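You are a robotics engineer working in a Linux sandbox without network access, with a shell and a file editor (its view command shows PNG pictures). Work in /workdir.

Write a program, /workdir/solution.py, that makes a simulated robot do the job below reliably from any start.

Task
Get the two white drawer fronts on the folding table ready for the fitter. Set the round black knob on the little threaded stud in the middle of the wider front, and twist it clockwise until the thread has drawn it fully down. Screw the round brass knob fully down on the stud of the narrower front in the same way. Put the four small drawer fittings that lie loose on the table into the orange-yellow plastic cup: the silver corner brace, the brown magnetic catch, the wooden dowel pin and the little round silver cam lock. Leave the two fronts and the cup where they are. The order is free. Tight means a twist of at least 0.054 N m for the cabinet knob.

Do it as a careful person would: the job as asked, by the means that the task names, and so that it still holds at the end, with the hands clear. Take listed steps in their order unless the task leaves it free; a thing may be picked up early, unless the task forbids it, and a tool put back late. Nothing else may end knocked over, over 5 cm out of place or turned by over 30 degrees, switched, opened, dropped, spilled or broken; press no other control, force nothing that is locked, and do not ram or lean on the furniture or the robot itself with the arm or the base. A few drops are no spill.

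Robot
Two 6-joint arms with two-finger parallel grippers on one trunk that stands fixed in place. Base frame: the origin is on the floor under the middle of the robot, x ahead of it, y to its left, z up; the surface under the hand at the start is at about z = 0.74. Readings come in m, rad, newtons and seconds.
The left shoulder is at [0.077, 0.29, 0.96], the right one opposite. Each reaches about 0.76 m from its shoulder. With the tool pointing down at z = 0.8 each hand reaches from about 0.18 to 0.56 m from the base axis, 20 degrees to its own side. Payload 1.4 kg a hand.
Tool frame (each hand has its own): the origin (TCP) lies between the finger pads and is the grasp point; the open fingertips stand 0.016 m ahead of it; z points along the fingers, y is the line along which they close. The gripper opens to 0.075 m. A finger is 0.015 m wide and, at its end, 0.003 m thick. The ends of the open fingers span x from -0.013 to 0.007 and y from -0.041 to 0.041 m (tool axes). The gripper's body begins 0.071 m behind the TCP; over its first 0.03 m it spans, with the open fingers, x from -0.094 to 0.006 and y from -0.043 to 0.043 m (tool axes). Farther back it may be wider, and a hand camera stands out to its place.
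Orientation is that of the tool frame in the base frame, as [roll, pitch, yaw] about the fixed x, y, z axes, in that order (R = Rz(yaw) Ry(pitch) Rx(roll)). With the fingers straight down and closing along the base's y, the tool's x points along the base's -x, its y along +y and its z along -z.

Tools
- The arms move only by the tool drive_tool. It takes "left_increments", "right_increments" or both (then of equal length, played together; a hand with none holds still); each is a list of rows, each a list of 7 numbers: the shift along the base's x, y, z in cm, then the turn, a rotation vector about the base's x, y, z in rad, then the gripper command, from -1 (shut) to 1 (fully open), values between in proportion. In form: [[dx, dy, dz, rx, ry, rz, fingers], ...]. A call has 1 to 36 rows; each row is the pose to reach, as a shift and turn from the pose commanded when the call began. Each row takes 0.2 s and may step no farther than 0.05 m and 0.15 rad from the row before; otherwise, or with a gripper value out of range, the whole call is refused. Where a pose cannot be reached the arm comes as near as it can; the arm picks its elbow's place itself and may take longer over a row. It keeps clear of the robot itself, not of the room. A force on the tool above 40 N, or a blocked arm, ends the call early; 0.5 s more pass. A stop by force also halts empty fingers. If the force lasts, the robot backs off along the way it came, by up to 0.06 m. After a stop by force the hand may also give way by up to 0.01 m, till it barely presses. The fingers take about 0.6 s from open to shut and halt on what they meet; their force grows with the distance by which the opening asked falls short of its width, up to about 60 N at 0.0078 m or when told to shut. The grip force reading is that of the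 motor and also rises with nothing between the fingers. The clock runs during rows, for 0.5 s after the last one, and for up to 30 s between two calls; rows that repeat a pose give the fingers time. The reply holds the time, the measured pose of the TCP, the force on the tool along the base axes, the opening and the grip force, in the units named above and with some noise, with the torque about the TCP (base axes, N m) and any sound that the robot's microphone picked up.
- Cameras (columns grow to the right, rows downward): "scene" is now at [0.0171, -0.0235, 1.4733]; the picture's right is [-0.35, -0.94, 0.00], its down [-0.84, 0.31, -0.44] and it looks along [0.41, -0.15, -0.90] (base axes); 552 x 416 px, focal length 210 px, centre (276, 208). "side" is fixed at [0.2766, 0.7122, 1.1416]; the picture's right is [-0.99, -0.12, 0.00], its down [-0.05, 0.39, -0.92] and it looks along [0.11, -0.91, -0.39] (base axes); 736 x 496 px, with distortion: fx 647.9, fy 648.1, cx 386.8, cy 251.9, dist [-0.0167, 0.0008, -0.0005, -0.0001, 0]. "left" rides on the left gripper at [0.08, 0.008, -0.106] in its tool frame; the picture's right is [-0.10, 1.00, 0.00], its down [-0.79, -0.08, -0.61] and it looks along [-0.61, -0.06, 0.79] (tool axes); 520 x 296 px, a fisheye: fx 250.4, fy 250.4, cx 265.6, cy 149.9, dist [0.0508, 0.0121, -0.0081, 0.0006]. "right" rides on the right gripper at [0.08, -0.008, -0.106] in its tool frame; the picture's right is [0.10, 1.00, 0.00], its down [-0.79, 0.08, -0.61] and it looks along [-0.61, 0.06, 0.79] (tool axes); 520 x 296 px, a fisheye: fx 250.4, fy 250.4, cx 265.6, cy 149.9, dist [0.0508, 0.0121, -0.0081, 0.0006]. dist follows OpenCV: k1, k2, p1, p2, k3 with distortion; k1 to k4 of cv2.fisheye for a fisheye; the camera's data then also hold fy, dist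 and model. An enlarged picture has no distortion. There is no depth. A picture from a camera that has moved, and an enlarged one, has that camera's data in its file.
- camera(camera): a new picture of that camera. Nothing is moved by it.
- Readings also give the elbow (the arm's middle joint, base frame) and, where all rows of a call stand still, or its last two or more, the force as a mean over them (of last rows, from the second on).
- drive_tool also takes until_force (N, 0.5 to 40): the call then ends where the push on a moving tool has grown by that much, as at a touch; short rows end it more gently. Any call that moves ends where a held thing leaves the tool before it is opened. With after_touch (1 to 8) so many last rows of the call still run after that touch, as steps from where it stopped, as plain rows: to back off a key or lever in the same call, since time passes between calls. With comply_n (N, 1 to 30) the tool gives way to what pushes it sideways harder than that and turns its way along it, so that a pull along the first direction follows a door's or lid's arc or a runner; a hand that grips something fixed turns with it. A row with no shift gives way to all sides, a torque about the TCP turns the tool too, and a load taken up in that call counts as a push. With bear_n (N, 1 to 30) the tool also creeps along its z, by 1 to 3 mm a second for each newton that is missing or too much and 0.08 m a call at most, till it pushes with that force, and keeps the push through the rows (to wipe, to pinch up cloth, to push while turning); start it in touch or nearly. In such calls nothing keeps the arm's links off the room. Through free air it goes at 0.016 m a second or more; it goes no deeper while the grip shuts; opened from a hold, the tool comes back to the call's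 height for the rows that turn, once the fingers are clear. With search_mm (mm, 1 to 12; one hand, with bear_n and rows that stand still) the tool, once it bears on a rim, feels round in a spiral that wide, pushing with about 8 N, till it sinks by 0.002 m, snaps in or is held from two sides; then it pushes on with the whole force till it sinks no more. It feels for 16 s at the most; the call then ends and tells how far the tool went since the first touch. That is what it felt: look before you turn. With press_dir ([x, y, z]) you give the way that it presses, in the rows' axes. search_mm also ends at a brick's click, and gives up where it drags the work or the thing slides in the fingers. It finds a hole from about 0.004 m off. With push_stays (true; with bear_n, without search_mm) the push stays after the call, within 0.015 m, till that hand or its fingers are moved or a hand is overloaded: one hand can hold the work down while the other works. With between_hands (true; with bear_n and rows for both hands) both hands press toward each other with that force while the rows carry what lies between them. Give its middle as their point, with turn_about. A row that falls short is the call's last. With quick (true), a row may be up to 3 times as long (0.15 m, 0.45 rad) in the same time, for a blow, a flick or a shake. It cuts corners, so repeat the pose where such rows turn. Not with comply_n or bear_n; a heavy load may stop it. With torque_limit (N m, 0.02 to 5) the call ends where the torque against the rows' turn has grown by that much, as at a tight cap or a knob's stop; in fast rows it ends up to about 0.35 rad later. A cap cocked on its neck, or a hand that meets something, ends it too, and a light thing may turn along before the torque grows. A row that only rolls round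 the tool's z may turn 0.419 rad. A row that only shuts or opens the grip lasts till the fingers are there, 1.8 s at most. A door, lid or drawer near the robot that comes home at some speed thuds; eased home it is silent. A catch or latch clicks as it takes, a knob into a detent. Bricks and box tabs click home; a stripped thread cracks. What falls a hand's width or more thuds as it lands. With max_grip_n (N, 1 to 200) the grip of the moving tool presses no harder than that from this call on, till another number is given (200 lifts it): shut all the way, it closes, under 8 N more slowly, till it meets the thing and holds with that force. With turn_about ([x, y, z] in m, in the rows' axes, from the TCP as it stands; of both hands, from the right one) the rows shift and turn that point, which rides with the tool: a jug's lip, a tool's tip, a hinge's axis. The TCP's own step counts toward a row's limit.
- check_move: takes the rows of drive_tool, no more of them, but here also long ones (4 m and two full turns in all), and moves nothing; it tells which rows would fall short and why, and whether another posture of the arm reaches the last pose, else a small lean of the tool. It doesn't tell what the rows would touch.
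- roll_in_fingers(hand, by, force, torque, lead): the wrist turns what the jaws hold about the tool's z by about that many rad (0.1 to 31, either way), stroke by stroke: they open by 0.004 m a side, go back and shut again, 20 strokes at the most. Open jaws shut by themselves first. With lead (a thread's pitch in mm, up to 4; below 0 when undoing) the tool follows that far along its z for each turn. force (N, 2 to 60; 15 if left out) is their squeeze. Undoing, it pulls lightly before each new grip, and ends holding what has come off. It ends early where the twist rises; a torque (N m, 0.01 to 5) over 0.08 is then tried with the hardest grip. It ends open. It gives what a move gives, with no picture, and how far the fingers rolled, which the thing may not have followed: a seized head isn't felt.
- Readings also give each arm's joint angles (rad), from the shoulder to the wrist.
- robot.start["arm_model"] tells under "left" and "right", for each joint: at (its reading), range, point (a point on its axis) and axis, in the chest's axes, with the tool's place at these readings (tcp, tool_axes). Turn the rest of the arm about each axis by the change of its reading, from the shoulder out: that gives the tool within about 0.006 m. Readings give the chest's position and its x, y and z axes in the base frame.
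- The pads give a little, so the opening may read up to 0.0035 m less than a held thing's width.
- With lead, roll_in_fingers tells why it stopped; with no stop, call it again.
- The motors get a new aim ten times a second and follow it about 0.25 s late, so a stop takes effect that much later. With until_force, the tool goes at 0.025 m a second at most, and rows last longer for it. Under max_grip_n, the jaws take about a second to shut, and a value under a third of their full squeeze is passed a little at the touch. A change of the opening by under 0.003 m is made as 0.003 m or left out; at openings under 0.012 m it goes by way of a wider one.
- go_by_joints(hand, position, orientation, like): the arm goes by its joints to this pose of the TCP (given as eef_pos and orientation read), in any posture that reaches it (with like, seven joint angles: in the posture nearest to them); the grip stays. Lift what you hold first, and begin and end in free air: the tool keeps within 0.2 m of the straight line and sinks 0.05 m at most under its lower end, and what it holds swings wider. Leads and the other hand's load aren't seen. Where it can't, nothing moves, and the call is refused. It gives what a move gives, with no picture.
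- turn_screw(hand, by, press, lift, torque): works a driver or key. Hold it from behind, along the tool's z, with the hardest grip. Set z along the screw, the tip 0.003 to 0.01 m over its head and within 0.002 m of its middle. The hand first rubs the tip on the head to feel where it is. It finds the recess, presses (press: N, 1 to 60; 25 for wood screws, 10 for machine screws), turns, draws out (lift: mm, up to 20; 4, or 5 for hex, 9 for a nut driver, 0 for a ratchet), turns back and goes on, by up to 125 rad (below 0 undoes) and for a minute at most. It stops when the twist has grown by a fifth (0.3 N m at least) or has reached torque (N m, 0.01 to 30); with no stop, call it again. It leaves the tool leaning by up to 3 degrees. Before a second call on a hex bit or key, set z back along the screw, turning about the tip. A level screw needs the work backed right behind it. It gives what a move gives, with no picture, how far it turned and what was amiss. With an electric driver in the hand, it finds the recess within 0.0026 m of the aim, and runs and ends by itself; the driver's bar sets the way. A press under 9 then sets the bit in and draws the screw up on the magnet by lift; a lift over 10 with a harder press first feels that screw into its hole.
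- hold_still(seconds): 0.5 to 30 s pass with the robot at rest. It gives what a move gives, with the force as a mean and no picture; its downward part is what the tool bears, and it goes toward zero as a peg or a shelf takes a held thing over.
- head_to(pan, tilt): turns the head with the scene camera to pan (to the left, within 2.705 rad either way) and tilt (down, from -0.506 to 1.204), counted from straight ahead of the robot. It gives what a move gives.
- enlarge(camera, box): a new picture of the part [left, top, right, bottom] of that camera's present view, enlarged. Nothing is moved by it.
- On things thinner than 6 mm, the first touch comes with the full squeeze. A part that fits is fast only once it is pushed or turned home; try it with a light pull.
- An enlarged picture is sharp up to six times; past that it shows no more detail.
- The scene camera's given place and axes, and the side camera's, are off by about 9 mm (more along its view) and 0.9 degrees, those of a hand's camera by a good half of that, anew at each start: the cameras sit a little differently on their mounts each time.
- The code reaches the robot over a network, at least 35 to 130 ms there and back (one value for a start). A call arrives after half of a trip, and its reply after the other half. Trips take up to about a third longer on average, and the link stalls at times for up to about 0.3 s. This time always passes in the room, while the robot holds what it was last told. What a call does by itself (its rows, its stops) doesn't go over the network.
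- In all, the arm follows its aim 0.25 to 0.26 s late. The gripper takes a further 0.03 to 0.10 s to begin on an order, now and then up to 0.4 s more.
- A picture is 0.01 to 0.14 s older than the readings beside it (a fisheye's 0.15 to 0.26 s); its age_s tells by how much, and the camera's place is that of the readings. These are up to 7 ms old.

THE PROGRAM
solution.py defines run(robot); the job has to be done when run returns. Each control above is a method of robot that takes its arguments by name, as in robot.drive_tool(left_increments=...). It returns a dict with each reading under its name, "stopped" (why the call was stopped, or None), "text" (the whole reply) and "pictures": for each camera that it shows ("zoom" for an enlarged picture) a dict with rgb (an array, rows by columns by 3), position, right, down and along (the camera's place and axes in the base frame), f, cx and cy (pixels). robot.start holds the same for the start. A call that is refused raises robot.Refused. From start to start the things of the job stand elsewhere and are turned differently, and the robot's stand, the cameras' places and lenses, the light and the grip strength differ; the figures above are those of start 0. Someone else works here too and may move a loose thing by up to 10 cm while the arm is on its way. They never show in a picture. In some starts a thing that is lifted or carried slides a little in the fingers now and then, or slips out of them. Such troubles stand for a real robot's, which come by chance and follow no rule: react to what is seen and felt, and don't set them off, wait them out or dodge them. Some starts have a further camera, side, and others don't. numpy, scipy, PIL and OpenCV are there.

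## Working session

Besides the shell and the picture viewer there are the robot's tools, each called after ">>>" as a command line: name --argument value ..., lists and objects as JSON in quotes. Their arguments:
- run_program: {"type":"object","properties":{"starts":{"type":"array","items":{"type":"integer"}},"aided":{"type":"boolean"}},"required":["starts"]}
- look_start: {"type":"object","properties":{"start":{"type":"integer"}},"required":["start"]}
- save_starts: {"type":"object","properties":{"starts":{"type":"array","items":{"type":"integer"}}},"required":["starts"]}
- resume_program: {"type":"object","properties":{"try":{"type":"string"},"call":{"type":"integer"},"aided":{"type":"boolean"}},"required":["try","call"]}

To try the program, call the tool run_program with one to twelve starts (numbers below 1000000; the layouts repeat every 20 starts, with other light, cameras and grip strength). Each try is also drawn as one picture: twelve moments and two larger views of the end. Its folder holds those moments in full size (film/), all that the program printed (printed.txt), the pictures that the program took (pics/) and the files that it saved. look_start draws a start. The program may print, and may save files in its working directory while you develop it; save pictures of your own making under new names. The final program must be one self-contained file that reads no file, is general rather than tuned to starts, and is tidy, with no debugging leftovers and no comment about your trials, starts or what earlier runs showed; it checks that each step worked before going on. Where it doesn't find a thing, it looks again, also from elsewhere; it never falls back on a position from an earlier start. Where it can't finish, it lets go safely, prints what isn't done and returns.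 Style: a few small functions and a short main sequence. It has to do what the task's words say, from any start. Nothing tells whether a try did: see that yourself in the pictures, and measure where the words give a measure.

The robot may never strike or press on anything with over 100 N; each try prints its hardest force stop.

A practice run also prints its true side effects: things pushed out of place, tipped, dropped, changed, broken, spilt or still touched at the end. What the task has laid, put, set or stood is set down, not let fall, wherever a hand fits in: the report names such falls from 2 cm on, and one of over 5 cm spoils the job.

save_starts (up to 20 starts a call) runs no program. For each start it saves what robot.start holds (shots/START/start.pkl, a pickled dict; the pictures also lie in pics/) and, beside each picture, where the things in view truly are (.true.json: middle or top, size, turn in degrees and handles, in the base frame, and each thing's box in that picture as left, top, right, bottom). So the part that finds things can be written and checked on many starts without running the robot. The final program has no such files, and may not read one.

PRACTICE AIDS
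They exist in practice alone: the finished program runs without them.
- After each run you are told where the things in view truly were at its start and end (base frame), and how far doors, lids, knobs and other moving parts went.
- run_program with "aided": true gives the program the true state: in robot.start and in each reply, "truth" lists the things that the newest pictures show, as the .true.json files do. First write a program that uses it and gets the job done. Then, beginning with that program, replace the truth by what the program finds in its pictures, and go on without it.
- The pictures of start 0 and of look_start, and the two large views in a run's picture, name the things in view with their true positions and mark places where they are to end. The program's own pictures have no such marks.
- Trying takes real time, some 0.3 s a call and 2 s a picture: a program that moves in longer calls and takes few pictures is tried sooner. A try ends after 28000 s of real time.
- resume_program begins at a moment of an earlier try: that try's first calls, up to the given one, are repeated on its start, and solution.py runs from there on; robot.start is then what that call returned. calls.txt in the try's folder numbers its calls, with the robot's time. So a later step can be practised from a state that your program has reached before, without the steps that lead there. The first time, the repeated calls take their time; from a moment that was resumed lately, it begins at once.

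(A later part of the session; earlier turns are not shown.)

```bash
cd /workdir && sed -n 420,940p solution.py
```

```text
                                                              ((0.012, -0.1), (-0.004, 0.033), -0.06))
                           for x in xs for y in ys])
        body = np.array([[x, y, z] for x in (0.015, -0.1) for y in (-0.08, 0.08) for z in (-0.06, -0.12)])
        for solid in (finger, finger * [1, -1, 1], body):
            cv2.fillConvexPoly(view.free, cv2.convexHull(view.pixels(tcp + solid @ axes.T).astype(np.int32)), 0)
        return view

    def learn_mount(self):
        """Find the camera's place on the hand from the open fingertips, seen against a front."""
        view = self.look(TIPS_BOX)
        tcp, axes = self.pose()
        tips = tcp + (TIP + np.outer([-1, 1], [0, self.read("width") / 2 + 0.0014, 0])) @ axes.T
        seen = fingertip_pixels(view, view.pixels(tips))
        fit = least_squares(lambda shift: (view.pixels(tips - shift) - seen).ravel(), np.zeros(3), x_scale=0.001)
        if norm(fit.x) > 0.028 or abs(fit.fun).max() > 5:
            raise Trouble("the fingertips are not where they should be")
        self.mount = self.mount + axes.T @ fit.x

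    def learn_errors(self, front, front_play=(0.001, 0.004), reach=36, most_surprise=100):
        """Look at a front and update the errors by it (a Kalman step). Gives the front as seen."""
        view = self.look()
        twist, noise, (front,) = fit_fronts(view, [front], (0.03, 0.08), front_play, reach)
        effect = self.errors_at(view.place, camera=True)
        play = 0.003 ** 2 * effect[:, :7] @ effect[:, :7].T + np.diag(np.repeat([0.0004, 0.002], 3) ** 2)
        weights = np.linalg.inv(effect @ self.doubt @ effect.T + noise + play)
        if twist @ weights @ twist > most_surprise:
            raise Trouble("the front is not where it was")
        gain = self.doubt @ effect.T @ weights
        self.errors = self.errors + gain @ twist
        self.doubt = self.doubt - gain @ effect @ self.doubt
        rest = twist - effect @ gain @ twist
        return Thing(front.name, view.place + (front.place - view.place - rest[:3]) @ turn(rest[3:]),
                     front.yaw - rest[5])

    def bearing(self, point):
        return np.arctan2(point[1] - self.foot[1], point[0] - self.foot[0])

    def facing(self, point, swing=0.0, lean=0.0):
        """Tool axes at a point: the fingers lean away from the shoulder and are swung about themselves."""
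        return turn(self.bearing(point) * UP) @ turn([0, -lean, 0]) @ turn(swing * UP) @ DOWN

    def above(self, tcp, axes):
        """The place over a pose, or as near as the arm gets, where the hand is clear of all on the table."""
        places = [at_height(tcp + share * (self.foot - tcp), CRUISE) for share in (0, 0.03, 0.06, 0.1)]
        return next((place for place in places if self.reaches(place, axes)), places[-1])

    def overlook(self, point, z=TABLE + 0.17):
        """Go to where the hand camera overlooks the table round a point."""
        towards = at_height(point - self.foot, 0)
        distance = norm(towards)
        tcp = at_height(self.foot + unit(towards) * np.clip(0.86 * distance, 0.25, 0.5), z)
        self.travel(tcp, self.facing(point, 0, np.clip(1.7 * (distance - 0.3), 0, 0.6)))

    def rise(self):
        tcp, axes = self.pose()
        if tcp[2] < CRUISE - 0.01:
            self.move(self.above(tcp, axes), axes)

    def park(self):
        """Go up and aside, out of the head camera's view of the table."""
        rest = at_height(self.foot + [0.19, 0.17 * np.sign(self.foot[1]), 0], TABLE + 0.23)
        if norm(self.pose()[0] - rest) > 0.03:
            try:
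                self.rise()
            except Trouble:
                self.bear(-0.06)
            self.travel(rest, DOWN)


# ---------------------------------------------------------------- finding things by their outlines

def block(xs, ys, zs):
    return np.array(list(product(xs, ys, zs))) / 1000


def lathe(*profile):
    """Points of a round body from (radius, height) pairs in mm."""
    angles = np.linspace(0, 2 * np.pi, 32, endpoint=False)
    return np.array([(r * np.cos(a), r * np.sin(a), z) for r, z in profile for a in angles]) / 1000


# The convex pieces of each thing as it stands.
SHAPES = {"catch": [block((-22, 22), (-6.5, 6.5), (0, 13))],
          "dowel": [lathe((4.7, -20), (4.7, 20))[:, ::-1] + 0.005 * UP],
          "brace": [block((-20, 20), (-8, 8), (0, 3)), block((-20, -17), (-8, 8), (0, 24))],
          "cam lock": [lathe((7.5, 0), (7.5, 12)), lathe((7.5, 0)), lathe((7.5, 12)),
                       block((-5, 5), (-0.9, 0.9), (12.1,))],
          "black knob": [lathe((8, 0), (6, 5)), lathe((5.7, 5), (5.7, 14)),
                         lathe((5.7, 14), (11.7, 16.5), (15.5, 18.8), (15.5, 25), (11.7, 27.5))],
          "cup": [lathe((38, 0), (54, 61)), lathe((54, 61))],
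          "stud": [lathe((1.9, 0), (1.9, 7.3))]}
SHAPES["brass knob"] = SHAPES["black knob"]
SHAPES.update({name: [block((-0.5, 0.5), (-0.5, 0.5), (1,)) * SIZES[name] * 1000] for name in FRONT_OF.values()})
YAW_STEPS = {"wide front": 6, "narrow front": 6, "catch": 12, "dowel": 12, "brace": 12, "cam lock": 60}
FALLEN = {"brace": (90, -90), "cam lock": (90,), **dict.fromkeys(FRONT_OF, (68, 102, 180))}    # tilts after a fall
SURE_SCORES = {"dowel": 0.78, "cam lock": 0.5, "catch": 0.62, "brace": 0.62}   # above what clutter gets
# Ranges of brightness, red over green and green over blue, as logarithms against the surroundings.
TINTS = {"catch": ((-2.0, 0.7), (0.08, 0.6), (-0.05, 0.3)), "dowel": ((-1.2, 1.3), (0.0, 0.3), (0.12, 0.6)),
         "brace": ((-1.7, 2.0), (-0.25, 0.08), (-0.35, 0.1)), "cam lock": ((-1.7, 1.5), (-0.25, 0.08), (-0.35, 0.1)),
         "black knob": ((-3.5, -0.2), (-0.3, 0.15), (-0.4, 0.15)), "brass knob": ((-2.5, 1.5), (0.0, 0.6), (0.3, 3.0)),
         "cup": ((-2.5, 1.0), (0.2, 1.2), (0.5, 3.0)), "stud": ((-2.0, 0.5), (-0.3, 0.3), (-0.3, 0.3))}
TINTS.update({name: ((0.1, 3.0), (-0.2, 0.2), (-0.25, 0.25)) for name in FRONT_OF.values()})


def frame(thing):
    """Origin and axes of a thing's shape."""
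    axes = turn(thing.yaw * UP) @ turn([thing.tilt, 0, 0])
    lowest = (np.vstack(SHAPES[thing.name]) @ axes[2]).min() if thing.tilt else 0
    return thing.place - at_height(axes[:, 2] * SIZES[thing.name][2] / 2, lowest), axes


def postures(name):
    return np.radians([0, *FALLEN.get(name, ())])


def yaw_step(thing):
    return np.radians(15 if thing.tilt % np.pi else YAW_STEPS.get(thing.name, 0))


def close_up(view, point, half, scale):
    """The view turned to face a point, with so many pixels to each side and `scale` m to a pixel."""
    near = copy.copy(view)
    sight = unit(point - view.place)
    right = unit(np.cross(view.axes[:, 1], sight))
    near.axes = np.column_stack([right, np.cross(sight, right), sight])
    near.f, near.centre = norm(point - view.place) / scale, np.array([half, half], float)
    lenses = [np.array([[v.f, 0, v.centre[0]], [0, v.f, v.centre[1]], [0, 0, 1]]) for v in (near, view)]
    warp, size = lenses[0] @ near.axes.T @ view.axes @ np.linalg.inv(lenses[1]), (2 * half + 1,) * 2
    near.rgb = cv2.warpPerspective(view.rgb, warp, size, flags=cv2.INTER_CUBIC, borderMode=cv2.BORDER_REPLICATE)
    near.free = cv2.warpPerspective(view.free, warp, size, flags=cv2.INTER_NEAREST)
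    return near


def log_colours(view, blur):
    return cv2.GaussianBlur(np.log(np.maximum(view.rgb, 0) + 10), (0, 0), blur)


def edge_field(view):
    """Cosine and sine of twice the direction across each edge; short where there is no sharp edge."""
    logs = log_colours(view, 0.8)
    slopes = cv2.Sobel(logs, cv2.CV_32F, 1, 0) + 1j * cv2.Sobel(logs, cv2.CV_32F, 0, 1)
    power = (abs(slopes) ** 2).mean(2)
    field = (slopes ** 2).mean(2) / (power + 6 * np.median(power[view.free > 0]) + 0.012) * view.free
    return np.dstack([field.real, field.imag]).astype(np.float32)


def tints(logs):
    return np.dstack([logs.mean(2), logs[..., 0] - logs[..., 1], logs[..., 1] - logs[..., 2]])


def tint_fits(near, view, name, blur):
    """Where a close-up has a thing's colour, measured against the usual colour of the whole view."""
    usual = np.median(tints(np.log(view.rgb[::16, ::16] + 10))[view.free[::16, ::16] > 0], 0)
    low, high = np.array(TINTS[name]).T + usual
    seen = tints(log_colours(near, blur))
    fits = ((seen > low) & (seen < high)).all(2) & (near.free > 0)
    return ndimage.maximum_filter(fits, int(blur * 25)) if name == "cup" else fits


def outline(view, pieces, silhouette=False):
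    """Pixels a step apart on the visible outlines of convex pieces, their outward normals and their pieces."""
    hulls = [cv2.convexHull(view.pixels(piece).astype(np.float32))[:, 0].astype(float) for piece in pieces]
    sides = [np.roll(hull, -1, 0) - hull for hull in hulls]
    outward = [unit(side[:, ::-1] * [1, -1]) for side in sides]
    rows = []
    for number, side in enumerate(sides):
        ends = np.cumsum(norm(side))
        steps = np.arange(0, ends[-1] - 1e-6)
        k = np.searchsorted(ends, steps)
        pixels = hulls[number][k] + unit(side[k]) * (steps - ends[k] + norm(side[k]))[:, None]
        shown = np.ones(len(k), bool)
        for other in set(range(0 if silhouette else number, len(pieces))) - {number}:
            shown &= (((pixels[:, None] - hulls[other]) * outward[other]).sum(2) > 0.7).any(1)
        rows.append(np.column_stack([pixels, outward[number][k], np.full(len(k), number)])[shown])
    rows = np.vstack(rows)
    return rows[:, :2], rows[:, 2:4], rows[:, 4].astype(int)


def stencil(view, thing, half, middle, stretch):
    """The edge field that a thing should give; with a stretch, edges that run on past its ends count against it."""
    origin, axes = frame(thing)
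    shape = SHAPES[thing.name]
    pieces = sorted(shape, key=lambda piece: piece.mean(0) @ axes.T @ (view.place - origin))
    layers = [(1, pieces), (1, shape[:1]), (-1, [shape[0] * [stretch, 1, 1]])]
    pattern = np.zeros((2 * half + 1, 2 * half + 1), complex)
    for sign, layer in layers[:3 if stretch > 1 else 1]:
        pixels, normals, _ = outline(view, [piece @ axes.T + origin for piece in layer])
        columns, rows = np.clip(np.rint(pixels - middle).astype(int) + half, 0, 2 * half).T
        np.add.at(pattern, (rows, columns), sign * (normals @ [1, 1j]) ** 2)
        if layer is pieces:
            length = len(pixels) * (1.1 if stretch > 1 else 1)
    return np.dstack([pattern.real, pattern.imag]).astype(np.float32) / length


def match(view, thing, reach, yaws, stretch=1.0):
    """The best (score, thing) within reach of a thing's place, over these yaws."""
    middle = thing.place + thing.size * UP * 0.6
    scale = max(norm(middle - view.place) / view.f * 0.75, norm(thing.size) / 100)
    span, half = int(reach / scale) + 1, int(norm(thing.size) * 0.62 * stretch / scale) + 3
    near, best = close_up(view, middle, half + span, scale), (0.0, thing)
    if near.free.mean() < 0.1:
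        return best
    shifts = near.on_level(np.indices((2 * span + 1,) * 2).T + half, middle[2]) - middle
    allowed = tint_fits(near, view, thing.name, 0.002 / scale)[half:-half, half:-half] & (norm(shifts) < 1.5 * reach)
    if not allowed.any():
        return best
    field = edge_field(near)
    for yaw in yaws:
        trial = replace(thing, yaw=yaw)
        pattern = stencil(near, trial, half, near.centre, stretch)
        _, score, _, at = cv2.minMaxLoc(cv2.matchTemplate(field, pattern, cv2.TM_CCORR) * allowed)
        if score > best[0]:
            best = score, replace(trial, place=thing.place + shifts[at[::-1]])
    return best


def best_view(views, place):
    return min(views, key=lambda view: abs(view.pixels(place) / view.rgb.shape[1::-1] - 0.5).max())


def refine(views, thing, reach, swing, stretch=1.0):
    """The best (score, thing) close to a thing's place and yaw."""
    for share in (1, 0.3):
        yaws = thing.yaw + share * swing * np.linspace(-1, 1, 7 if swing else 1)
        score, thing = match(best_view(views, thing.place), thing, share * reach, yaws, stretch)
    return score, thing


def candidates(views, name, spots, reach, count=1, tilt=0.0):
    """(score, thing) for the best matches around these spots, best first."""
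    things = [Thing(name, spot, 0.0, tilt) for spot in spots]
    step, (length, breadth, _) = yaw_step(things[0]), things[0].size
    yaws = np.arange(0, np.pi * (2 if name == "brace" or tilt else 1), step / 2) if step else [0]
    found = sorted((match(best_view(views, thing.place), thing, reach, yaws) for thing in things),
                   key=lambda pair: -pair[0])
    stretch = 1.6 if length > 2.4 * breadth else 1.0
    found = [refine(views, thing, reach / 6, step, stretch) for score, thing in found[:count + 2] if score > 0.2]
    return sorted(found, key=lambda pair: -pair[0])[:count]


def grid(middle, step, counts):
    offsets = product(*(np.arange(count) - (count - 1) / 2 for count in counts), [0])
    return middle + step * np.array(list(offsets))


def spot(view, thing, reach=0.025, least=0.3):
    """The thing as a hand camera sees it, near where it is expected."""
    score, seen = refine([view], thing, reach, yaw_step(thing))
    if score < least:
        raise Trouble(f"the {thing.name} is not where it was")
    return seen


def mute_fronts(view, fronts):
    """Play down the fronts' edges in a view, as their corners would pass for a fitting."""
    pixels = np.indices(view.free.shape[::-1]).T
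    for front in fronts:
        upper, lower = (front.outside(view.on_level(pixels, z)) for z in (FACE, TABLE))
        view.free[(abs(upper) < 0.003) | (abs(lower) < 0.003) & (upper > 0)] *= 0.3
    return view


def resting(view, thing, fronts):
    """The thing as it is seen: on a front's face if it shows over one, else on the table."""
    raised, low = (at_height(view.on_level(view.pixels(thing.middle), z + thing.size[2] / 2), z) for z in (FACE, TABLE))
    return replace(thing, place=raised if any(front.outside(raised) < -0.006 for front in fronts) else low)


def in_cup(view, thing, cup):
    """Whether a thing shows within the cup's outline, so that it is in the cup or hidden by it."""
    hull = cv2.convexHull(view.pixels(SHAPES["cup"][0] + cup.place).astype(np.float32))
    return cv2.pointPolygonTest(hull, view.pixels(thing.middle).tolist(), False) > 0


def blue_edges(view, pixels, normals, reach):
    """How far along their normals from these pixels the blue rises most, where that was seen and where it could be."""
    offsets = np.arange(-reach - 3, reach + 3.1, 0.5)
    lines = pixels[:, None] + offsets[:, None] * normals[:, None]
    blue = sample(view.rgb[..., 2], lines)
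    free = ndimage.minimum_filter1d(sample(view.free, lines), 9, axis=1) > 0.99
    rise = ndimage.gaussian_filter1d(np.sqrt(np.maximum(blue, 0) + 10), 2, axis=1, order=1) * free
    shifts, heights = peak_offsets(rise[:, 5:-5], offsets[5:-5])
    in_sight = free[:, len(offsets) // 2]
    return shifts, (heights > 0.04) & in_sight, in_sight


def fit_round(view, thing, axes, play):
    """Place and axes of a knob or the cup, fitted to its outline within a play (three shifts, two tilts).

    Both show less blue than what lies behind them."""
    shape = SHAPES[thing.name][:1] if thing.name == "cup" else SHAPES[thing.name]
    pivot = thing.size * UP * 0.8
    middle, play = thing.place + axes @ pivot, np.array(play)
    near = close_up(view, middle, 110, thing.size[0] / 140)

    def posed(change):
        turned = axes @ turn([*(change * play)[3:], 0])
        return middle + axes @ (change * play)[:3] - turned @ pivot, turned

    def pieces(change):
        place, turned = posed(change)
        return [piece @ turned.T + place for piece in shape]

    def misfit(change):
        extents = np.array([(near.pixels(piece) @ normals.T).max(0) for piece in pieces(change)])
        gaps = extents[owners, np.arange(len(owners))] - (pixels * normals).sum(1) - shifts
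        return np.append(gaps[seen] / 2, change)

    change = np.zeros(5)
    for reach in (14, 8, 5, 3):
        pixels, normals, owners = outline(near, pieces(change), silhouette=True)
        shifts, seen, in_sight = blue_edges(near, pixels, normals, reach)
        fit = least_squares(misfit, change, loss="cauchy", f_scale=reach / 6, xtol=1e-4)
        change = fit.x
    share = (abs(fit.fun[:-5]) < 1).sum() / max(in_sight.sum(), 100)
    if share < 0.5:
        raise Trouble(f"the {thing.name} does not look as it should")
    return posed(change)


def head_views(robot, pan):
    """The two fronts as the head camera sees them, sharp views of the table round them, and its middle."""
    def enlarged(sight, angle):
        size = np.array(whole.rgb.shape[1::-1])
        half = size * min(angle * whole.f / size[0], 0.5)
        pixel = np.clip(whole.centre + sight * whole.f, half, size - half)
        box = [int(v) for v in (*(pixel - half), *(pixel + half))]
        return View(robot.enlarge(camera="scene", box=box)["pictures"]["zoom"])

    robot.head_to(pan=pan, tilt=1.05)
    whole = View(robot.start["pictures"]["scene"])
    view = enlarged(np.zeros(2), 0.66)
    middle = view.on_level(view.centre, TABLE)
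    fronts = [candidates([view], name, grid(middle, 0.16, (3, 5)), 0.09, 4) for name in FRONT_OF.values()]
    pairs = [(first * second, wide, narrow) for (first, wide), (second, narrow) in product(*fronts)
             if min(first, second) > 0.45 and wide.distance(narrow.place) > 0.05]
    if not pairs:
        raise Trouble("the fronts are not in sight")
    twist, _, fronts = fit_fronts(view, max(pairs, key=lambda pair: pair[0])[1:], (0.007, 0.012), (0.02, 0.05), 14)
    middle = (fronts[0].place + fronts[1].place) / 2 + [0.04, 0, 0]
    sight = (view.pixels(middle) - view.centre) / view.f
    tiles = [enlarged(sight + offset, 0.3) for offset in product((-0.245, 0.245), (-0.17, 0.17))]
    for tile in tiles:
        tile.nudge(twist)
        mute_fronts(tile, fronts)
    return fronts, tiles, middle


# ---------------------------------------------------------------- choosing poses

STAND = Thing("stand", TABLE * UP)         # the plate that carries the arms; they keep room for an open hand from it


@dataclass
class Grasp:
    """A pose of an arm's TCP at a thing, the thing's width between the fingers and their opening round it."""
    arm: Arm
    thing: Thing
    tcp: np.ndarray
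    axes: np.ndarray
    width: float
    opening: float

    def adjust_to(self, seen):
        """Go along with the thing to where it is seen."""
        turning = turn((seen.yaw - self.thing.yaw) * UP * (not seen.round))
        self.tcp = seen.place + turning @ (self.tcp - self.thing.place)
        self.thing, self.axes = seen, turning @ self.axes

    def held(self):
        """Points of the thing (tool frame)."""
        origin, axes = frame(self.thing)
        return (np.vstack(SHAPES[self.thing.name]) @ axes.T + origin - self.tcp) @ self.axes

    def landings(self):
        """(cost, lean, tilt) for the leans of the hand in which the knob in it stands or lies at rest."""
        upright = frame(self.thing)[1][:, 2] @ self.axes
        standing = np.arctan2(-upright[0], -upright[2])
        for tilt in np.sign(standing) * postures(self.thing.name):
            lean = np.clip(standing - tilt, *LEANS)
            if abs(standing - tilt - lean) < 0.2:
                yield 1.5 * abs(tilt) + 4 * abs(standing - tilt - lean), lean, tilt


@lru_cache
def hand_points(opening):
    """Points on the fingers, the gripper's body, the wrist and, as the last twelve, the camera (tool frame)."""
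    back, share, outer, side = np.array(list(product(np.linspace(0, 0.087, 13), np.linspace(0, 1, 6),
                                                     (0, 1), (-1, 1)))).T
    width = np.interp(back, [0, 0.05, 0.07, 0.087], [0.015, 0.05, 0.072, 0.1])
    thickness = np.interp(back, [0, 0.028, 0.065], [0.003, 0.008, 0.0235])
    fingers = np.column_stack([0.007 - share * width, side * (opening / 2 + outer * thickness), 0.016 - back])
    body = list(product(np.linspace(-0.094, 0.006, 6), np.linspace(-0.045, 0.045, 7), (-0.073, -0.1)))
    wrist = list(product((-0.09, 0), (-0.04, 0.04), (-0.14, -0.18, -0.22)))
    camera = np.array(list(product((-0.016, 0.016), (-0.024, 0, 0.024), (-0.03, 0)))) @ turn([0, -0.66, 0]).T
    return np.vstack([fingers, body, wrist, camera + CAMERA])


def clearance(points, things):
    """The least distance from points of the hand to the things, or from its camera to the table."""
    return np.min([points[..., -12:, 2].min(-1) - TABLE, *(thing.distance(points).min(-1) for thing in things)], 0)


def obstacles(thing, things):
    """All but a thing itself and what it rests on."""
    studs = [Thing("stud", at_height(things[front].place, FACE)) for front in FRONT_OF.values()]
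    others = [other for other in things.values() if other.name != thing.name and other.distance(thing.place) > 1e-4]
    return studs + others


def underside(points):
    return at_height((points.min(0) + points.max(0)) / 2, points[:, 2].min())


def hand_room(grasp, things):
    """How near the hand comes to anything on its way down to a grasp."""
    descent = grasp.tcp + np.outer([0, 0.02, 0.04, 0.06], UP)
    return min(clearance(descent[:, None] + hand_points(grasp.opening) @ grasp.axes.T, things).min(),
               STAND.distance(grasp.tcp + hand_points(FULL_OPENING) @ grasp.axes.T).min() - 0.004)


def sight_room(grasp, things):
    """How near anything comes to the line from the hand camera to the TCP."""
    line = grasp.tcp + np.outer(np.linspace(0.25, 1, 12), grasp.axes @ CAMERA)
    return min(thing.distance(line).min() for thing in (STAND, *things))


def crowding(room):
    """The cost of having little room."""
    return 150 * np.maximum(0.008 - room, 0) + 600 * np.maximum(0.004 - room, 0)


def cheapest(choices, things, height, outward=0.0):
    """The best of these (cost, grasp) pairs: in reach from a height above, with room and with a free view."""
    best, least = None, np.inf
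    for cost, grasp in sorted(choices, key=lambda choice: choice[0]):
        if cost >= least:
            break
        arm = grasp.arm
        tcps = grasp.tcp + outward * unit(at_height(grasp.tcp - arm.foot, 0)) + np.outer([0, height], UP)
        if arm.span(tcps, grasp.axes).max() < LONGEST_SPAN + 0.005:
            room = hand_room(grasp, things)
            cost += crowding(room) + 100 * max(0.015 - sight_room(grasp, things), 0)
            if cost < least and room > -0.003 and all(arm.reaches(tcp, grasp.axes) for tcp in tcps):
                best, least = grasp, cost
    if best is None:
        raise Trouble("there is no clear way to it")
    return best


def leaning(yaw, lean, roll=0.0):
    return turn(yaw * UP) @ turn([roll, 0, 0]) @ turn([0, -lean, 0]) @ DOWN


def pinches(arm, part):
    """(cost, yaw of the hand, width between the fingers, place on the part) for the ways to pinch a fitting."""
    length, width, _ = part.size
    if part.round:
        return [(abs(swing) / 5, arm.bearing(part.place) + swing, width, (0, 0, 0)) for swing in np.linspace(-2, 2, 11)]
    aside, stations = 0, (0, -0.014, 0.014) if length > 0.03 else (0,)
    if part.name == "brace":
        aside, width, stations = (0.006 * np.sin(part.tilt), 0.012, (0.006,)) if part.tilt else (0, width, (-0.012,))
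    across = [(2 * abs(skew) + 0.7 * (station != stations[0]), part.yaw + flip + skew, width, (station, aside, 0))
              for flip, skew, station in product((0, np.pi), (0, -0.25, 0.25), stations)]
    return across + [(0.6, part.yaw + quarter, length, (0, aside, 0)) for quarter in (-np.pi / 2, np.pi / 2)]


def fitting_grasps(arm, part):
    """(cost, grasp) for the ways to take a fitting, with the fingertips on what it lies on."""
    leans = np.radians(np.arange(-30, 51, 5))
    for (cost, yaw, width, target), lean, roll in product(pinches(arm, part), leans, (0, -0.2, 0.2)):
        axes = leaning(yaw, lean, roll)
        ahead = 0.006 * np.sin(lean) - np.copysign(0.007, lean) * np.cos(lean)
        tcp = part.to_world(target) + turn(yaw * UP) @ [ahead, 0, 0] - axes @ TIP_CORNERS[int(lean < 0)]
        for room in (0.026, 0.014):
            yield (cost + max(lean, -2 * lean) + 2 * abs(roll) + 20 * (0.026 - room),
                   Grasp(arm, part, tcp + abs(roll) * (width + room + 0.006) / 2 * UP, axes, width, width + room))


def upright_grasp(arm, knob, swing, opening):
    return Grasp(arm, knob, knob.place + KNOB_GRIP * UP, arm.facing(knob.place, swing), KNOB_WIDTH, opening)


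def screwing_grasps(arm, knob):
    """(cost, grasp) for the ways to take a standing knob by its head, on the tool's axis."""
    for swing, room in product(np.linspace(-1.8, 1.8, 13), (0.028, 0.014)):
        yield abs(swing) / 3 + 20 * (0.028 - room), upright_grasp(arm, knob, swing, KNOB_WIDTH + room)


def fetching_grasps(arm, knob):
    """(cost, grasp) for the ways to take a fallen or far knob by its head, so as to stand it up elsewhere."""
    origin, knob_axes = frame(knob)
    head = origin + 0.022 * knob_axes[:, 2]
    ways = product(np.arange(0, 4, 0.25), [0]) if knob.round else product((1, 3), (0, -0.3, 0.3, -0.6, 0.6))
    for (quarter, skew), lean, room in product(ways, np.linspace(*LEANS, 17)[1:], (0.026, 0.014)):
        axes = leaning(knob.yaw + quarter * np.pi / 2 + skew, lean)
        height = -(TIP_CORNERS @ axes[2]).min()
        tcp = head + axes[:, 2] * (knob.place[2] + height - head[2]) / axes[2, 2]
        grasp = Grasp(arm, knob, tcp, axes, KNOB_WIDTH, KNOB_WIDTH + room)
        cost = 6 * abs(skew) + abs(lean) / 2 + 3 * max(lean - 0.6, 0) + 20 * (0.026 - room)
        yield cost + min(grasp.landings(), default=[np.inf])[0], grasp


def plan_grasp(arms, grasps, thing, goal, things):
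    """The best grasp of a thing that is to be carried to a goal."""
    choices = []
    for arm in arms:
        far = 2 * norm(thing.place - arm.foot) + 10 * max(norm((goal - arm.foot)[:2]) - 0.62, 0)
        choices += [(cost + far, grasp) for cost, grasp in grasps(arm, thing)]
    return cheapest(choices, obstacles(thing, things), HOVER, 0.008)


def plan_release(grasp, cup, fronts, filled):
    """The pose that brings a held fitting low into the cup, clear of its wall and beside the places filled."""
    arm, held, choices = grasp.arm, grasp.held(), []
    hand = np.vstack([held, hand_points(grasp.width + RELEASE_ROOM)])
    spots = np.vstack([grid(z * UP, 0.007, (9, 9)) for z in (0.008, 0.012, 0.017, 0.023, 0.029, 0.034)])
    spots = spots[norm(spots[:, :2]) < 0.03]
    heap = 0.008 + 0.003 * len(filled)
    costs = 20 * abs(spots[:, 2] - heap) + 80 * np.maximum(spots[:, 2] - 0.017, 0) + 3 * norm(spots[:, :2])
    costs += sum(10 * np.maximum(0.018 - norm((spots - other)[:, :2]), 0) for other in filled)
```

```bash
cd /workdir && sed -n 940,1420p solution.py
```

```text
    costs += sum(10 * np.maximum(0.018 - norm((spots - other)[:, :2]), 0) for other in filled)
    for swing, lean in product(np.linspace(-0.9, 0.9, 7), np.radians(np.arange(8, 61, 4))):
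        axes = arm.facing(cup.place, swing, lean)
        tcps = cup.place + spots - underside(held @ axes.T)
        near = np.maximum(arm.span(tcps, axes), arm.span(tcps + CUP_ENTRY * UP, axes)) < LONGEST_SPAN
        if near.any():
            placed = tcps[near, None] + hand @ axes.T
            totals = costs[near] + 2 * crowding(np.minimum(abs(cup.distance(placed)).min(1), clearance(placed, fronts)))
            choices.append((totals.min() + (lean + abs(swing) / 2) / 3,
                            replace(grasp, tcp=tcps[near][totals.argmin()], axes=axes)))
    return cheapest(choices, [], CUP_ENTRY)


def plan_landing(grasp, front, screwer, things):
    """The pose that puts a fetched knob down on its front, near the screwing arm and upright if it can."""
    spots = front.to_world(np.array(list(product((-0.38, -0.25, 0.25, 0.38), (-0.2, 0.2), [1]))) * front.size)
    choices = []
    for spot, swing, (cost, lean, tilt) in product(spots, np.linspace(-1.8, 1.8, 9), grasp.landings()):
        yaw = grasp.arm.bearing(spot) + swing
        knob, axes = Thing(grasp.thing.name, spot, yaw + np.copysign(np.pi / 2, tilt), abs(tilt)), leaning(yaw, lean)
        cost += abs(abs(swing) - 1.35 * bool(tilt)) / 3 + 20 * max(norm((spot - screwer.foot)[:2]) - 0.42, 0)
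        choices.append((cost, replace(grasp, thing=knob, tcp=spot - underside(grasp.held() @ axes.T), axes=axes)))
    return cheapest(choices, obstacles(knob, things), HOVER)


def swing_range(arm, stud):
    """The widest range of swings, from high to low, that the upright hand can go through on a stud."""
    swings = np.linspace(1.8, -1.8, 19)
    free = [arm.reaches(stud + 0.04 * UP, arm.facing(stud, swing), spare=1) for swing in swings]
    runs, _ = ndimage.label(free)
    lengths = np.bincount(runs, minlength=2)[1:]
    if lengths.max() < 4:
        raise Trouble("the stud is out of reach")
    return swings[runs == lengths.argmax() + 1][[0, -1]]


# ---------------------------------------------------------------- the steps

def calibrate(arm, fronts):
    """Learn the arm's errors from views of both fronts, and the first time the camera's mount.

    The first views differ from one time to the next, in case something has spoilt them."""
    front, other = sorted(fronts, key=lambda front: norm(front.place - arm.foot))
    middle = at_height(front.place, FACE)
    short = middle + 0.14 * at_height(arm.foot - middle, 0)
    arm.doubt, variation = DOUBT, next(arm.variations)
    arm.grip(FULL_OPENING)
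    arm.travel(short + 0.16 * UP, arm.facing(middle, 0.4 * variation, 0.25))
    arm.learn_errors(front, most_surprise=18)
    if not arm.knows_mount:
        across = front.yaw + np.pi / 2 + np.pi * np.round((arm.bearing(middle) - front.yaw) / np.pi - 0.5)
        axes = turn(across * UP) @ DOWN
        arm.move(middle - axes @ [-0.04, 0.03 * variation, 0.055], axes)
        arm.learn_mount()
        arm.doubt = DOUBT
    for height, swing, lean in ((0.11, 0.8, 0), (0.11, -0.8, 0), (0.1, 0, 0), (0.16, 0, 0.45)):
        arm.travel(short + height * UP, arm.facing(middle, swing, lean))
        arm.learn_errors(front, reach=24)
    arm.overlook(other.place)
    arm.learn_errors(other, (0.003, 0.03))
    arm.trusted, arm.knows_mount, arm.calibrated = arm.errors, True, True


def touch_down(arm, tcp, axes, deepest):
    """Sink to a pose and on till the hand is held up. Gives how far above the pose that is."""
    for depth in np.arange(0.001, deepest, 0.003):
        arm.move(tcp - depth * UP, axes, stride=0.003)
        height = arm.pose()[0][2] - tcp[2]
        if height + depth > 0.0017:
            arm.bear(0.002 - height - depth)
            return height
    raise Trouble("the hand has touched nothing")


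def holds(grasp):
    return grasp.width - 0.005 < grasp.arm.read("width") < grasp.width + 0.002


def check_held(grasp):
    if not holds(grasp):
        raise Trouble("it is not in the fingers")


def close_on(grasp):
    grasp.arm.grip(0, max_grip_n=GRIP_FORCE)
    check_held(grasp)


def let_go(arm, room):
    arm.load = None
    arm.grip(min(arm.read("width") + room, FULL_OPENING))


def pick_low(grasp):
    """Take a thing with the fingertips on what it lies on."""
    arm = grasp.arm
    arm.grip(grasp.opening)
    for height, go in ((HOVER, arm.travel), (0.03, arm.move)):
        go(grasp.tcp + height * UP, grasp.axes)
        view = arm.look(LOOK_BOX)
        grasp.adjust_to(spot(view, grasp.thing))
    arm.settle(grasp.tcp + 0.016 * UP, grasp.axes, within=0.0015)
    height = touch_down(arm, grasp.tcp, grasp.axes, 0.016)
    if height > 0.014:
        raise Trouble("the fingertips do not get down beside it")
    sight = grasp.thing.middle - view.place
    grasp.adjust_to(replace(grasp.thing, place=grasp.thing.place + sight * height / sight[2]))
    if norm(grasp.tcp - arm.pose()[0]) > 0.0035:
        arm.move(grasp.tcp + 0.008 * UP, grasp.axes)
        touch_down(arm, grasp.tcp, grasp.axes, 0.008)
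    close_on(grasp)


def set_down(grasp):
    """Put what the hand holds down at a pose, and let it go."""
    arm = grasp.arm
    arm.rise()
    arm.travel(grasp.tcp + HOVER * UP, grasp.axes)
    arm.move(grasp.tcp + 0.025 * UP, grasp.axes)
    touch_down(arm, grasp.tcp, grasp.axes, 0.016)
    let_go(arm, 0.016)
    arm.move(grasp.tcp + 0.04 * UP, grasp.axes)
    arm.rise()


def lower(arm, z):
    """Sink in short steps to a height, or till the hand or its load rests on something."""
    height, stalls = arm.pose()[0][2] - z, 0
    while stalls < 5 and height > 0.002 + 0.005 * stalls:
        arm.bear(0.004)
        before, height = height, arm.pose()[0][2] - z
        stalls = stalls + 1 if before - height < 0.001 else 0


def put_in_cup(job, name):
    cup = job.things["cup"]
    grasp = job.take(job.look_at(name), job.arms, fitting_grasps, cup)
    arm = grasp.arm
    release = plan_release(grasp, cup, job.fronts, job.filled)
    back = 0.1 * max(np.arccos(-release.axes[2, 2]) - 0.3, 0) * unit(arm.foot - release.tcp)
    arm.travel(arm.above(release.tcp + back, release.axes), release.axes)
    view = arm.look()
    check_held(grasp)
    place, _ = fit_round(view, spot(view, cup, 0.04, 0.25), np.eye(3), (0.01, 0.01, 0.006, 0, 0))
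    if abs(place[2] - TABLE) > 0.016:
        raise Trouble("the cup is not where it was")
    release = plan_release(grasp, Thing("cup", place), job.fronts, job.filled)
    arm.move(release.tcp + CUP_ENTRY * UP, release.axes)
    arm.settle(release.tcp + 0.045 * UP, release.axes, within=0.002)
    lower(arm, release.tcp[2])
    put = arm.pose()[0] + underside(grasp.held() @ release.axes.T) - place
    if put[2] > 0.042:
        raise Trouble("the hand does not get into the cup")
    let_go(arm, RELEASE_ROOM)
    job.filled.append(put)
    arm.move(release.tcp + CUP_ENTRY * UP, release.axes)
    arm.rise()
    del job.things[name]


def see_knob(arm, knob, reach=0.006):
    """A standing knob just under the hand."""
    view = arm.look(NEAR_BOX)
    foot, _ = fit_round(view, spot(view, knob, reach), np.eye(3), (0.005, 0.005, 0.004, 0.008, 0.008))
    if foot[2] < knob.place[2] - 0.011:
        raise Trouble("it does not stand on its foot")
    return Thing(knob.name, foot)


def pick_knob(grasp):
    """Take a standing knob by its head, on the tool's axis."""
    arm = grasp.arm
    arm.grip(grasp.opening)
    arm.travel(grasp.tcp + HOVER * UP, grasp.axes)
    grasp.adjust_to(spot(arm.look(LOOK_BOX), grasp.thing))
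    arm.move(grasp.tcp + 0.02 * UP, grasp.axes)
    grasp.adjust_to(see_knob(arm, grasp.thing))
    arm.settle(grasp.tcp, grasp.axes)
    grasp.adjust_to(see_knob(arm, grasp.thing))
    if norm((grasp.tcp - arm.pose()[0]) * [1, 1, 0.4]) > 0.0012:
        arm.settle(grasp.tcp, grasp.axes)
    close_on(grasp)


def fetch(job, name, screwer):
    """The knob, standing handy for the screwing arm.

    One that has fallen over, is too far, or was tried in vain close by the stand is first stood on its front."""
    front = job.things[FRONT_OF[name]]
    for arms in (job.arms, *[[screwer]] * 5):
        knob = job.look_at(name)
        hemmed_in = job.failures[name] and STAND.outside(knob.place) < 0.075
        if not knob.tilt and not hemmed_in and norm((knob.place - screwer.foot)[:2]) < 0.475:
            return knob
        grasp = job.take(knob, arms, fetching_grasps, front)
        grasp.arm.overlook(front.place)
        landing = plan_landing(grasp, grasp.arm.learn_errors(front, LOOSE), screwer, job.things)
        check_held(grasp)
        set_down(landing)
        job.things[name] = landing.thing
    raise Trouble("it does not get to stand")


def twist(arm, pivot, angle, lead=LEAD, step=0.08, **options):
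    """Turn the hand about an upright axis, clockwise if the angle is above 0. Gives how far it has turned."""
    tcp, axes = arm.pose()
    angles = angle * np.append(np.linspace(0, 1, int(abs(angle) / step) + 2)[1:], 1)
    arm.follow(arm.path_through([(pivot + turn(-a * UP) @ (tcp - pivot) - a * lead * UP, turn(-a * UP) @ axes)
                                 for a in angles]), **options)
    short = turn_vector(arm.pose()[1] @ axes.T @ turn(angle * UP))[2]
    return angle - (short if short > -1 else short + 2 * np.pi)


def held_knob(grasp, view):
    """The foot and the upright axis of the knob in the fingers."""
    check_held(grasp)
    tcp, axes = grasp.arm.pose()
    knob = spot(view, Thing(grasp.thing.name, tcp + axes @ [0, 0, KNOB_GRIP]), 0.007)
    foot, knob_axes = fit_round(view, knob, axes @ DOWN, (0.004, 0.002, 0.004, 0.015, 0.1))
    return foot, knob_axes[:, 2]


def set_on_stud(grasp, front, swing):
    """Stand the held knob upright on its stud. Gives the stud's place."""
    arm, above = grasp.arm, at_height(front.place, FACE + 0.075)
    arm.travel(above, arm.facing(above, swing))
    stud = arm.learn_errors(front, LOOSE).place + front.size * UP
    arm.settle(stud + 0.062 * UP, arm.facing(stud, swing), within=0.001)
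    view = arm.look(NEAR_BOX)
    stud = spot(view, Thing("stud", stud), 0.004, 0.2).place
    foot, upright = held_knob(grasp, view)
    for _ in range(5):
        tcp, axes = arm.pose()
        righting = turn(np.cross(upright, UP))
        tcp, axes = stud + STUD_HEIGHT * UP + righting @ (tcp - foot), righting @ axes
        arm.settle(tcp + 0.005 * UP, axes, within=0.0005)
        foot, upright = held_knob(grasp, arm.look(NEAR_BOX))
        if norm((foot - stud)[:2]) < 0.0015:
            touch_down(arm, tcp, axes, 0.008)
            check_held(grasp)
            return stud
    raise Trouble("the knob does not stay over the stud")


def see_on_stud(arm, name, front):
    """The front, the foot of the knob on its stud and the gap between them."""
    front = arm.learn_errors(front, LOOSE)
    foot = see_knob(arm, Thing(name, at_height(front.place, FACE + STUD_HEIGHT / 2)), 0.012).place
    gap = foot[2] - front.place[2] - front.size[2]
    return Thing(front.name, at_height(foot, TABLE), front.yaw), foot, gap


def swing_back(arm, swing):
    """Let the knob go and swing the hand back round it."""
    arm.grip(KNOB_OPENING)
    tcp, axes = arm.pose()
    back = arm.facing(tcp).T @ axes
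    twist(arm, tcp, np.arctan2(-back[1, 0], back[0, 0]) - swing, lead=0, step=0.12)


def tighten(arm, front, foot, room):
    """Turn in small steps till the front turns along or the fingers slip: either takes well over the twist asked.

    Gives whether the knob is tight, and how far the hand has turned."""
    before, turned, torques = arm.learn_errors(front, LOOSE).yaw, 0.0, [0.0] * 8
    for _ in range(int(room / FINE_TURN)):
        turned += twist(arm, foot, FINE_TURN)
        along = before - arm.learn_errors(front, LOOSE).yaw
        torques.append(arm.read("wrist_torque")[2])
        if along > (0.022 if torques[-1] > 0.18 else 0.04) or torques[-1] > MOST_TORQUE:
            return True, turned
    return np.median(torques[-8:]) > SLIP_TORQUE, turned


def stroke_on(job, grasp, front, stroke):
    """Grip the knob and turn it by a stroke at most, the last bit finely. Gives whether it is tight."""
    arm, name, foot, tight = grasp.arm, grasp.thing.name, grasp.thing.place, False
    arm.settle(grasp.tcp, grasp.axes, within=0.0007)
    close_on(grasp)
    arm.bear(PRESS)
    coarse = min(stroke, job.to_turn[name] - 0.15)
    turned = twist(arm, foot, coarse, torque_limit=0.05) if coarse > 0.1 else 0
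    job.to_turn[name] -= turned
    if turned < stroke - 0.1 and job.to_turn[name] < 1.5:
        tight, turned = tighten(arm, front, foot, min(stroke - turned, 1.0))
        job.to_turn[name] -= turned
    arm.bear(-PRESS)
    return tight


def run_down(job, arm, name, swings):
    """Turn the knob on its stud, stroke by stroke, till it is tight and is seen to be seated."""
    front, stroke = job.things[FRONT_OF[name]], swings[0] - swings[1] - 0.05
    for _ in range(int(18 / stroke) + 2):
        swing_back(arm, swings[0])
        front, foot, gap = see_on_stud(arm, name, front)
        if gap < job.to_turn[name] * LEAD - 0.0035:
            del job.to_turn[name]
            raise Trouble("the thread has not taken")
        job.to_turn[name] = np.clip(job.to_turn[name], gap / LEAD - 1.8, gap / LEAD + 1.5)
        if stroke_on(job, upright_grasp(arm, Thing(name, foot), swings[0], KNOB_OPENING), front, stroke):
            arm.grip(KNOB_OPENING)
            front, _, gap = see_on_stud(arm, name, front)
            if gap < 0.003:
                return
    raise Trouble("the knob does not get tight")


def screw_on(job, name):
    front = job.things[FRONT_OF[name]]
    stud = at_height(front.place, FACE)
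    arm = job.nearest_arm(stud)
    swings = swing_range(arm, stud)
    if name in job.to_turn and norm((job.things[name].place - stud)[:2]) < 0.02:
        arm.grip(KNOB_OPENING)
        for height, go in ((0.1, arm.travel), (0.055, arm.move)):
            go(stud + height * UP, arm.facing(stud, swings[0]))
    else:
        grasp = job.take(fetch(job, name, arm), [arm], screwing_grasps, front)
        stud = set_on_stud(grasp, front, swings[0])
        arm.bear(PRESS)
        arm.load, job.things[name], job.to_turn[name] = None, Thing(name, stud), STUD_HEIGHT / LEAD
        job.to_turn[name] -= twist(arm, stud, swings[0] - swings[1] - 0.1)
        arm.bear(-PRESS)
    run_down(job, arm, name, swings)
    arm.rise()


def withdraw(arm):
    """Put back what the hand still holds, open it and take it out of the way."""
    with suppress(Trouble, arm.robot.Refused):
        if arm.load and holds(arm.load):
            set_down(arm.load)
    arm.errors, arm.calibrated = arm.trusted, False
    with suppress(Trouble, arm.robot.Refused):
        let_go(arm, 0.016)
        arm.park()


class Job:
    """What is known of the table, and what is left to do."""

    def __init__(self, robot):
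        self.robot, self.arms = robot, [Arm(robot, "left"), Arm(robot, "right")]
        self.to_do, self.failures = [*FITTINGS, *FRONT_OF], Counter()
        self.things, self.fronts, self.first_views = {}, [], []
        self.lifted, self.missed = [], []  # things as they lay when they were taken, or tried in vain
        self.filled = []                   # where in the cup fittings were put
        self.to_turn = {}                  # for each knob on its stud, how far it should still turn

    def at_hand(self):
        """What is in sight and not done, in order; what has failed twice waits for the others."""
        names = [name for name in (*FITTINGS, *FRONT_OF) if name in self.things and name in (*FITTINGS, *self.to_do)]
        names = [name for name in names if self.failures[name] < TRIES]
        return sorted(names, key=lambda name: self.failures[name] // 2)

    def missing(self):
        return [name for name in self.to_do if name not in self.things and self.failures[name] < TRIES]

    def ready(self, arm):
        """Get the other arm out of the way, and this one calibrated."""
        for other in self.arms:
            if other is not arm:
                other.park()
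        if not arm.calibrated:
            calibrate(arm, self.fronts)
        return arm

    def nearest_arm(self, place):
        return self.ready(min(self.arms, key=lambda arm: norm(place - arm.foot)))

    def look_at(self, name):
        """A thing as last seen or, if it has been handled and so may have fallen, as a hand camera shows it now."""
        thing = self.things[name]
        if not self.failures[name] and all(other.name != name for other in self.lifted):
            return thing
        arm = self.nearest_arm(thing.place)
        arm.overlook(thing.place, CRUISE)
        view = mute_fronts(arm.look(LOOK_BOX), self.fronts)
        if in_cup(view, thing, self.things["cup"]):
            return thing
        found = [pair for tilt in postures(name) for pair in candidates([view], name, [thing.place], 0.04, 1, tilt)]
        score, seen = max(found, key=lambda pair: pair[0], default=(0, thing))
        if score < 0.33:
            self.missed.append(thing)
            raise Trouble("it is not where it was")
        if score > 0.55:
            self.missed = [other for other in self.missed if other.name != name]
        return resting(view, seen, self.fronts)

    def take(self, thing, arms, grasps, goal):
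        """Pick a thing up, with the arm and the grasp that best take it to a goal. Gives the grasp."""
        grasp = plan_grasp(arms, grasps, thing, goal.place, self.things)
        if not grasp.arm.calibrated:
            self.ready(grasp.arm)
            return self.take(thing, arms, grasps, goal)
        self.ready(grasp.arm)
        self.missed.append(thing)
        (pick_knob if grasps is screwing_grasps else pick_low)(grasp)
        self.lifted.append(self.missed.pop())
        grasp.arm.load = grasp
        grasp.arm.rise()
        check_held(grasp)
        return grasp

    def doubt(self, thing):
        """What tells against a match: it was tried in vain, or it was there before the real thing was moved."""
        def here(others):
            return [other for other in others if other.name == thing.name and norm(other.place - thing.place) < 0.03]

        moved = thing.tilt or any(other.name == thing.name for other in self.lifted)
        if moved and not here(self.lifted + self.missed):
            return max(refine(self.first_views, thing, 0.008, yaw_step(thing))[0] - 0.3, 0)
        return 0.12 * len(here(self.missed))

    def search(self, views, names, spots):
        """Add the named things that these views show to the known ones, the clearest first."""
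        found = []
        for name in names:
            may_have_fallen = name in self.to_do and self.failures[name]
            for tilt in postures(name) if may_have_fallen else [0]:
                for score, thing in candidates(views, name, spots, 0.05, 8, tilt):
                    view = best_view(views, thing.place)
                    thing = resting(view, thing, self.fronts)
                    near = any(norm((thing.place - arm.foot)[:2]) < 0.72 for arm in self.arms)
                    if name == "cup" or near and not in_cup(view, thing, self.things["cup"]):
                        found.append((score - self.doubt(thing), thing))
        for score, thing in sorted(found, key=lambda pair: -pair[0]):
            least = 0.42 - 0.035 * min(self.failures[thing.name], 2)
            least = least if thing.name in self.to_do else SURE_SCORES.get(thing.name, 0.42)
            if score > least and all(other.distance(thing.middle) > 0.004 for other in self.things.values()):
                self.things.setdefault(thing.name, thing)

    def survey(self, pan):
        """Find with the head camera what is on the table, and so also that the fittings done have left it."""
        for arm in self.arms:
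            arm.park()
        self.fronts, tiles, middle = head_views(self.robot, pan)
        self.things, self.first_views = {front.name: front for front in self.fronts}, self.first_views or tiles
        spots = grid(middle, 0.09, (7, 9))
        self.search(tiles, ["cup"], spots)
        if "cup" not in self.things:
            raise Trouble("the cup is not in sight")
        self.search(tiles, [*FITTINGS, *FRONT_OF], spots)
        for name in self.to_turn:
            self.things.setdefault(name, Thing(name, at_height(self.things[FRONT_OF[name]].place, FACE)))

    def look_closer(self):
        """Look for what is missing with the hand cameras: where it was last taken, round the cup and the fronts.

        What is not found so is to be looked at once more where it was last tried."""
        lost = {thing.name: thing for thing in self.lifted if thing.name in self.missing()}
        for thing, arm in product((*lost.values(), self.things["cup"], *self.fronts), self.arms):
            if self.missing() and abs(arm.bearing(thing.place)) < 1.1:
                self.ready(arm).overlook(thing.place)
                view = mute_fronts(arm.look(), self.fronts)
                self.search([view], self.missing(), grid(thing.place, 0.09, (5, 5)))
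        self.things.update({thing.name: thing for thing in self.missed if thing.name in self.missing()})
        self.failures.update(self.missing())


def run(robot):
    job = Job(robot)
    for pan in (0, 0, 0.15, -0.15) * 4:
        name = "survey"
        try:
            job.survey(pan)
            job.look_closer()
            if not job.at_hand() and not job.missing():
                break
            for name in job.at_hand():
                (put_in_cup if name in FITTINGS else screw_on)(job, name)
                job.to_do = [other for other in job.to_do if other != name]
        except (Trouble, ValueError, cv2.error, robot.Refused) as trouble:
            print(f"{name}: {trouble}")
            job.failures[name] += 1
            for arm in job.arms:
                withdraw(arm)
    for arm in job.arms:
        withdraw(arm)
    print(f"Not done: {', '.join(job.to_do)}." if job.to_do else "Done.")
```

```bash
cd /workdir && ls runs/027_start401/film && tail -30 runs/027_start401/calls.txt | cut -c1-200 && python3 -c "
import cv2
for f in ['runs/027_start401/film.png']:
    print(cv2.imread(f).shape)
import glob
for f in sorted(glob.glob('runs/027_start401/film/*')): print(f, cv2.imread(f).shape if f.endswith('png') else '')
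"
```

```text
00_0s.png
01_41s.png
02_76s.png
03_102s.png
04_128s.png
05_185s.png
06_235s.png
07_324s.png
08_407s.png
09_519s.png
10_716s.png
11_761s.png
384 711.2 s hold_still
385 711.3 s enlarge
386 712.4 s drive_tool
387 713.4 s hold_still
388 713.5 s enlarge
389 714.6 s drive_tool
390 715.6 s hold_still
391 715.7 s enlarge
392 716.8 s drive_tool
393 717.9 s hold_still
394 717.9 s enlarge
395 719.0 s drive_tool
396 720.1 s hold_still
397 720.1 s enlarge
398 721.4 s drive_tool
399 722.8 s drive_tool
400 723.8 s hold_still
401 723.9 s enlarge
402 725.1 s hold_still
403 725.1 s enlarge
404 727.2 s drive_tool
405 731.5 s drive_tool
406 732.6 s head_to
407 732.6 s enlarge
408 737.5 s enlarge
409 737.5 s enlarge
410 737.6 s enlarge
411 737.6 s enlarge
412 759.6 s drive_tool
413 761.0 s drive_tool
(1000, 1280, 3)
runs/027_start401/film/00_0s.png (400, 640, 3)
runs/027_start401/film/01_41s.png (400, 640, 3)
runs/027_start401/film/02_76s.png (400, 640, 3)
runs/027_start401/film/03_102s.png (400, 640, 3)
runs/027_start401/film/04_128s.png (400, 640, 3)
runs/027_start401/film/05_185s.png (400, 640, 3)
runs/027_start401/film/06_235s.png (400, 640, 3)
runs/027_start401/film/07_324s.png (400, 640, 3)
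runs/027_start401/film/08_407s.png (400, 640, 3)
runs/027_start401/film/09_519s.png (400, 640, 3)
runs/027_start401/film/10_716s.png (400, 640, 3)
runs/027_start401/film/11_761s.png (400, 640, 3)
```

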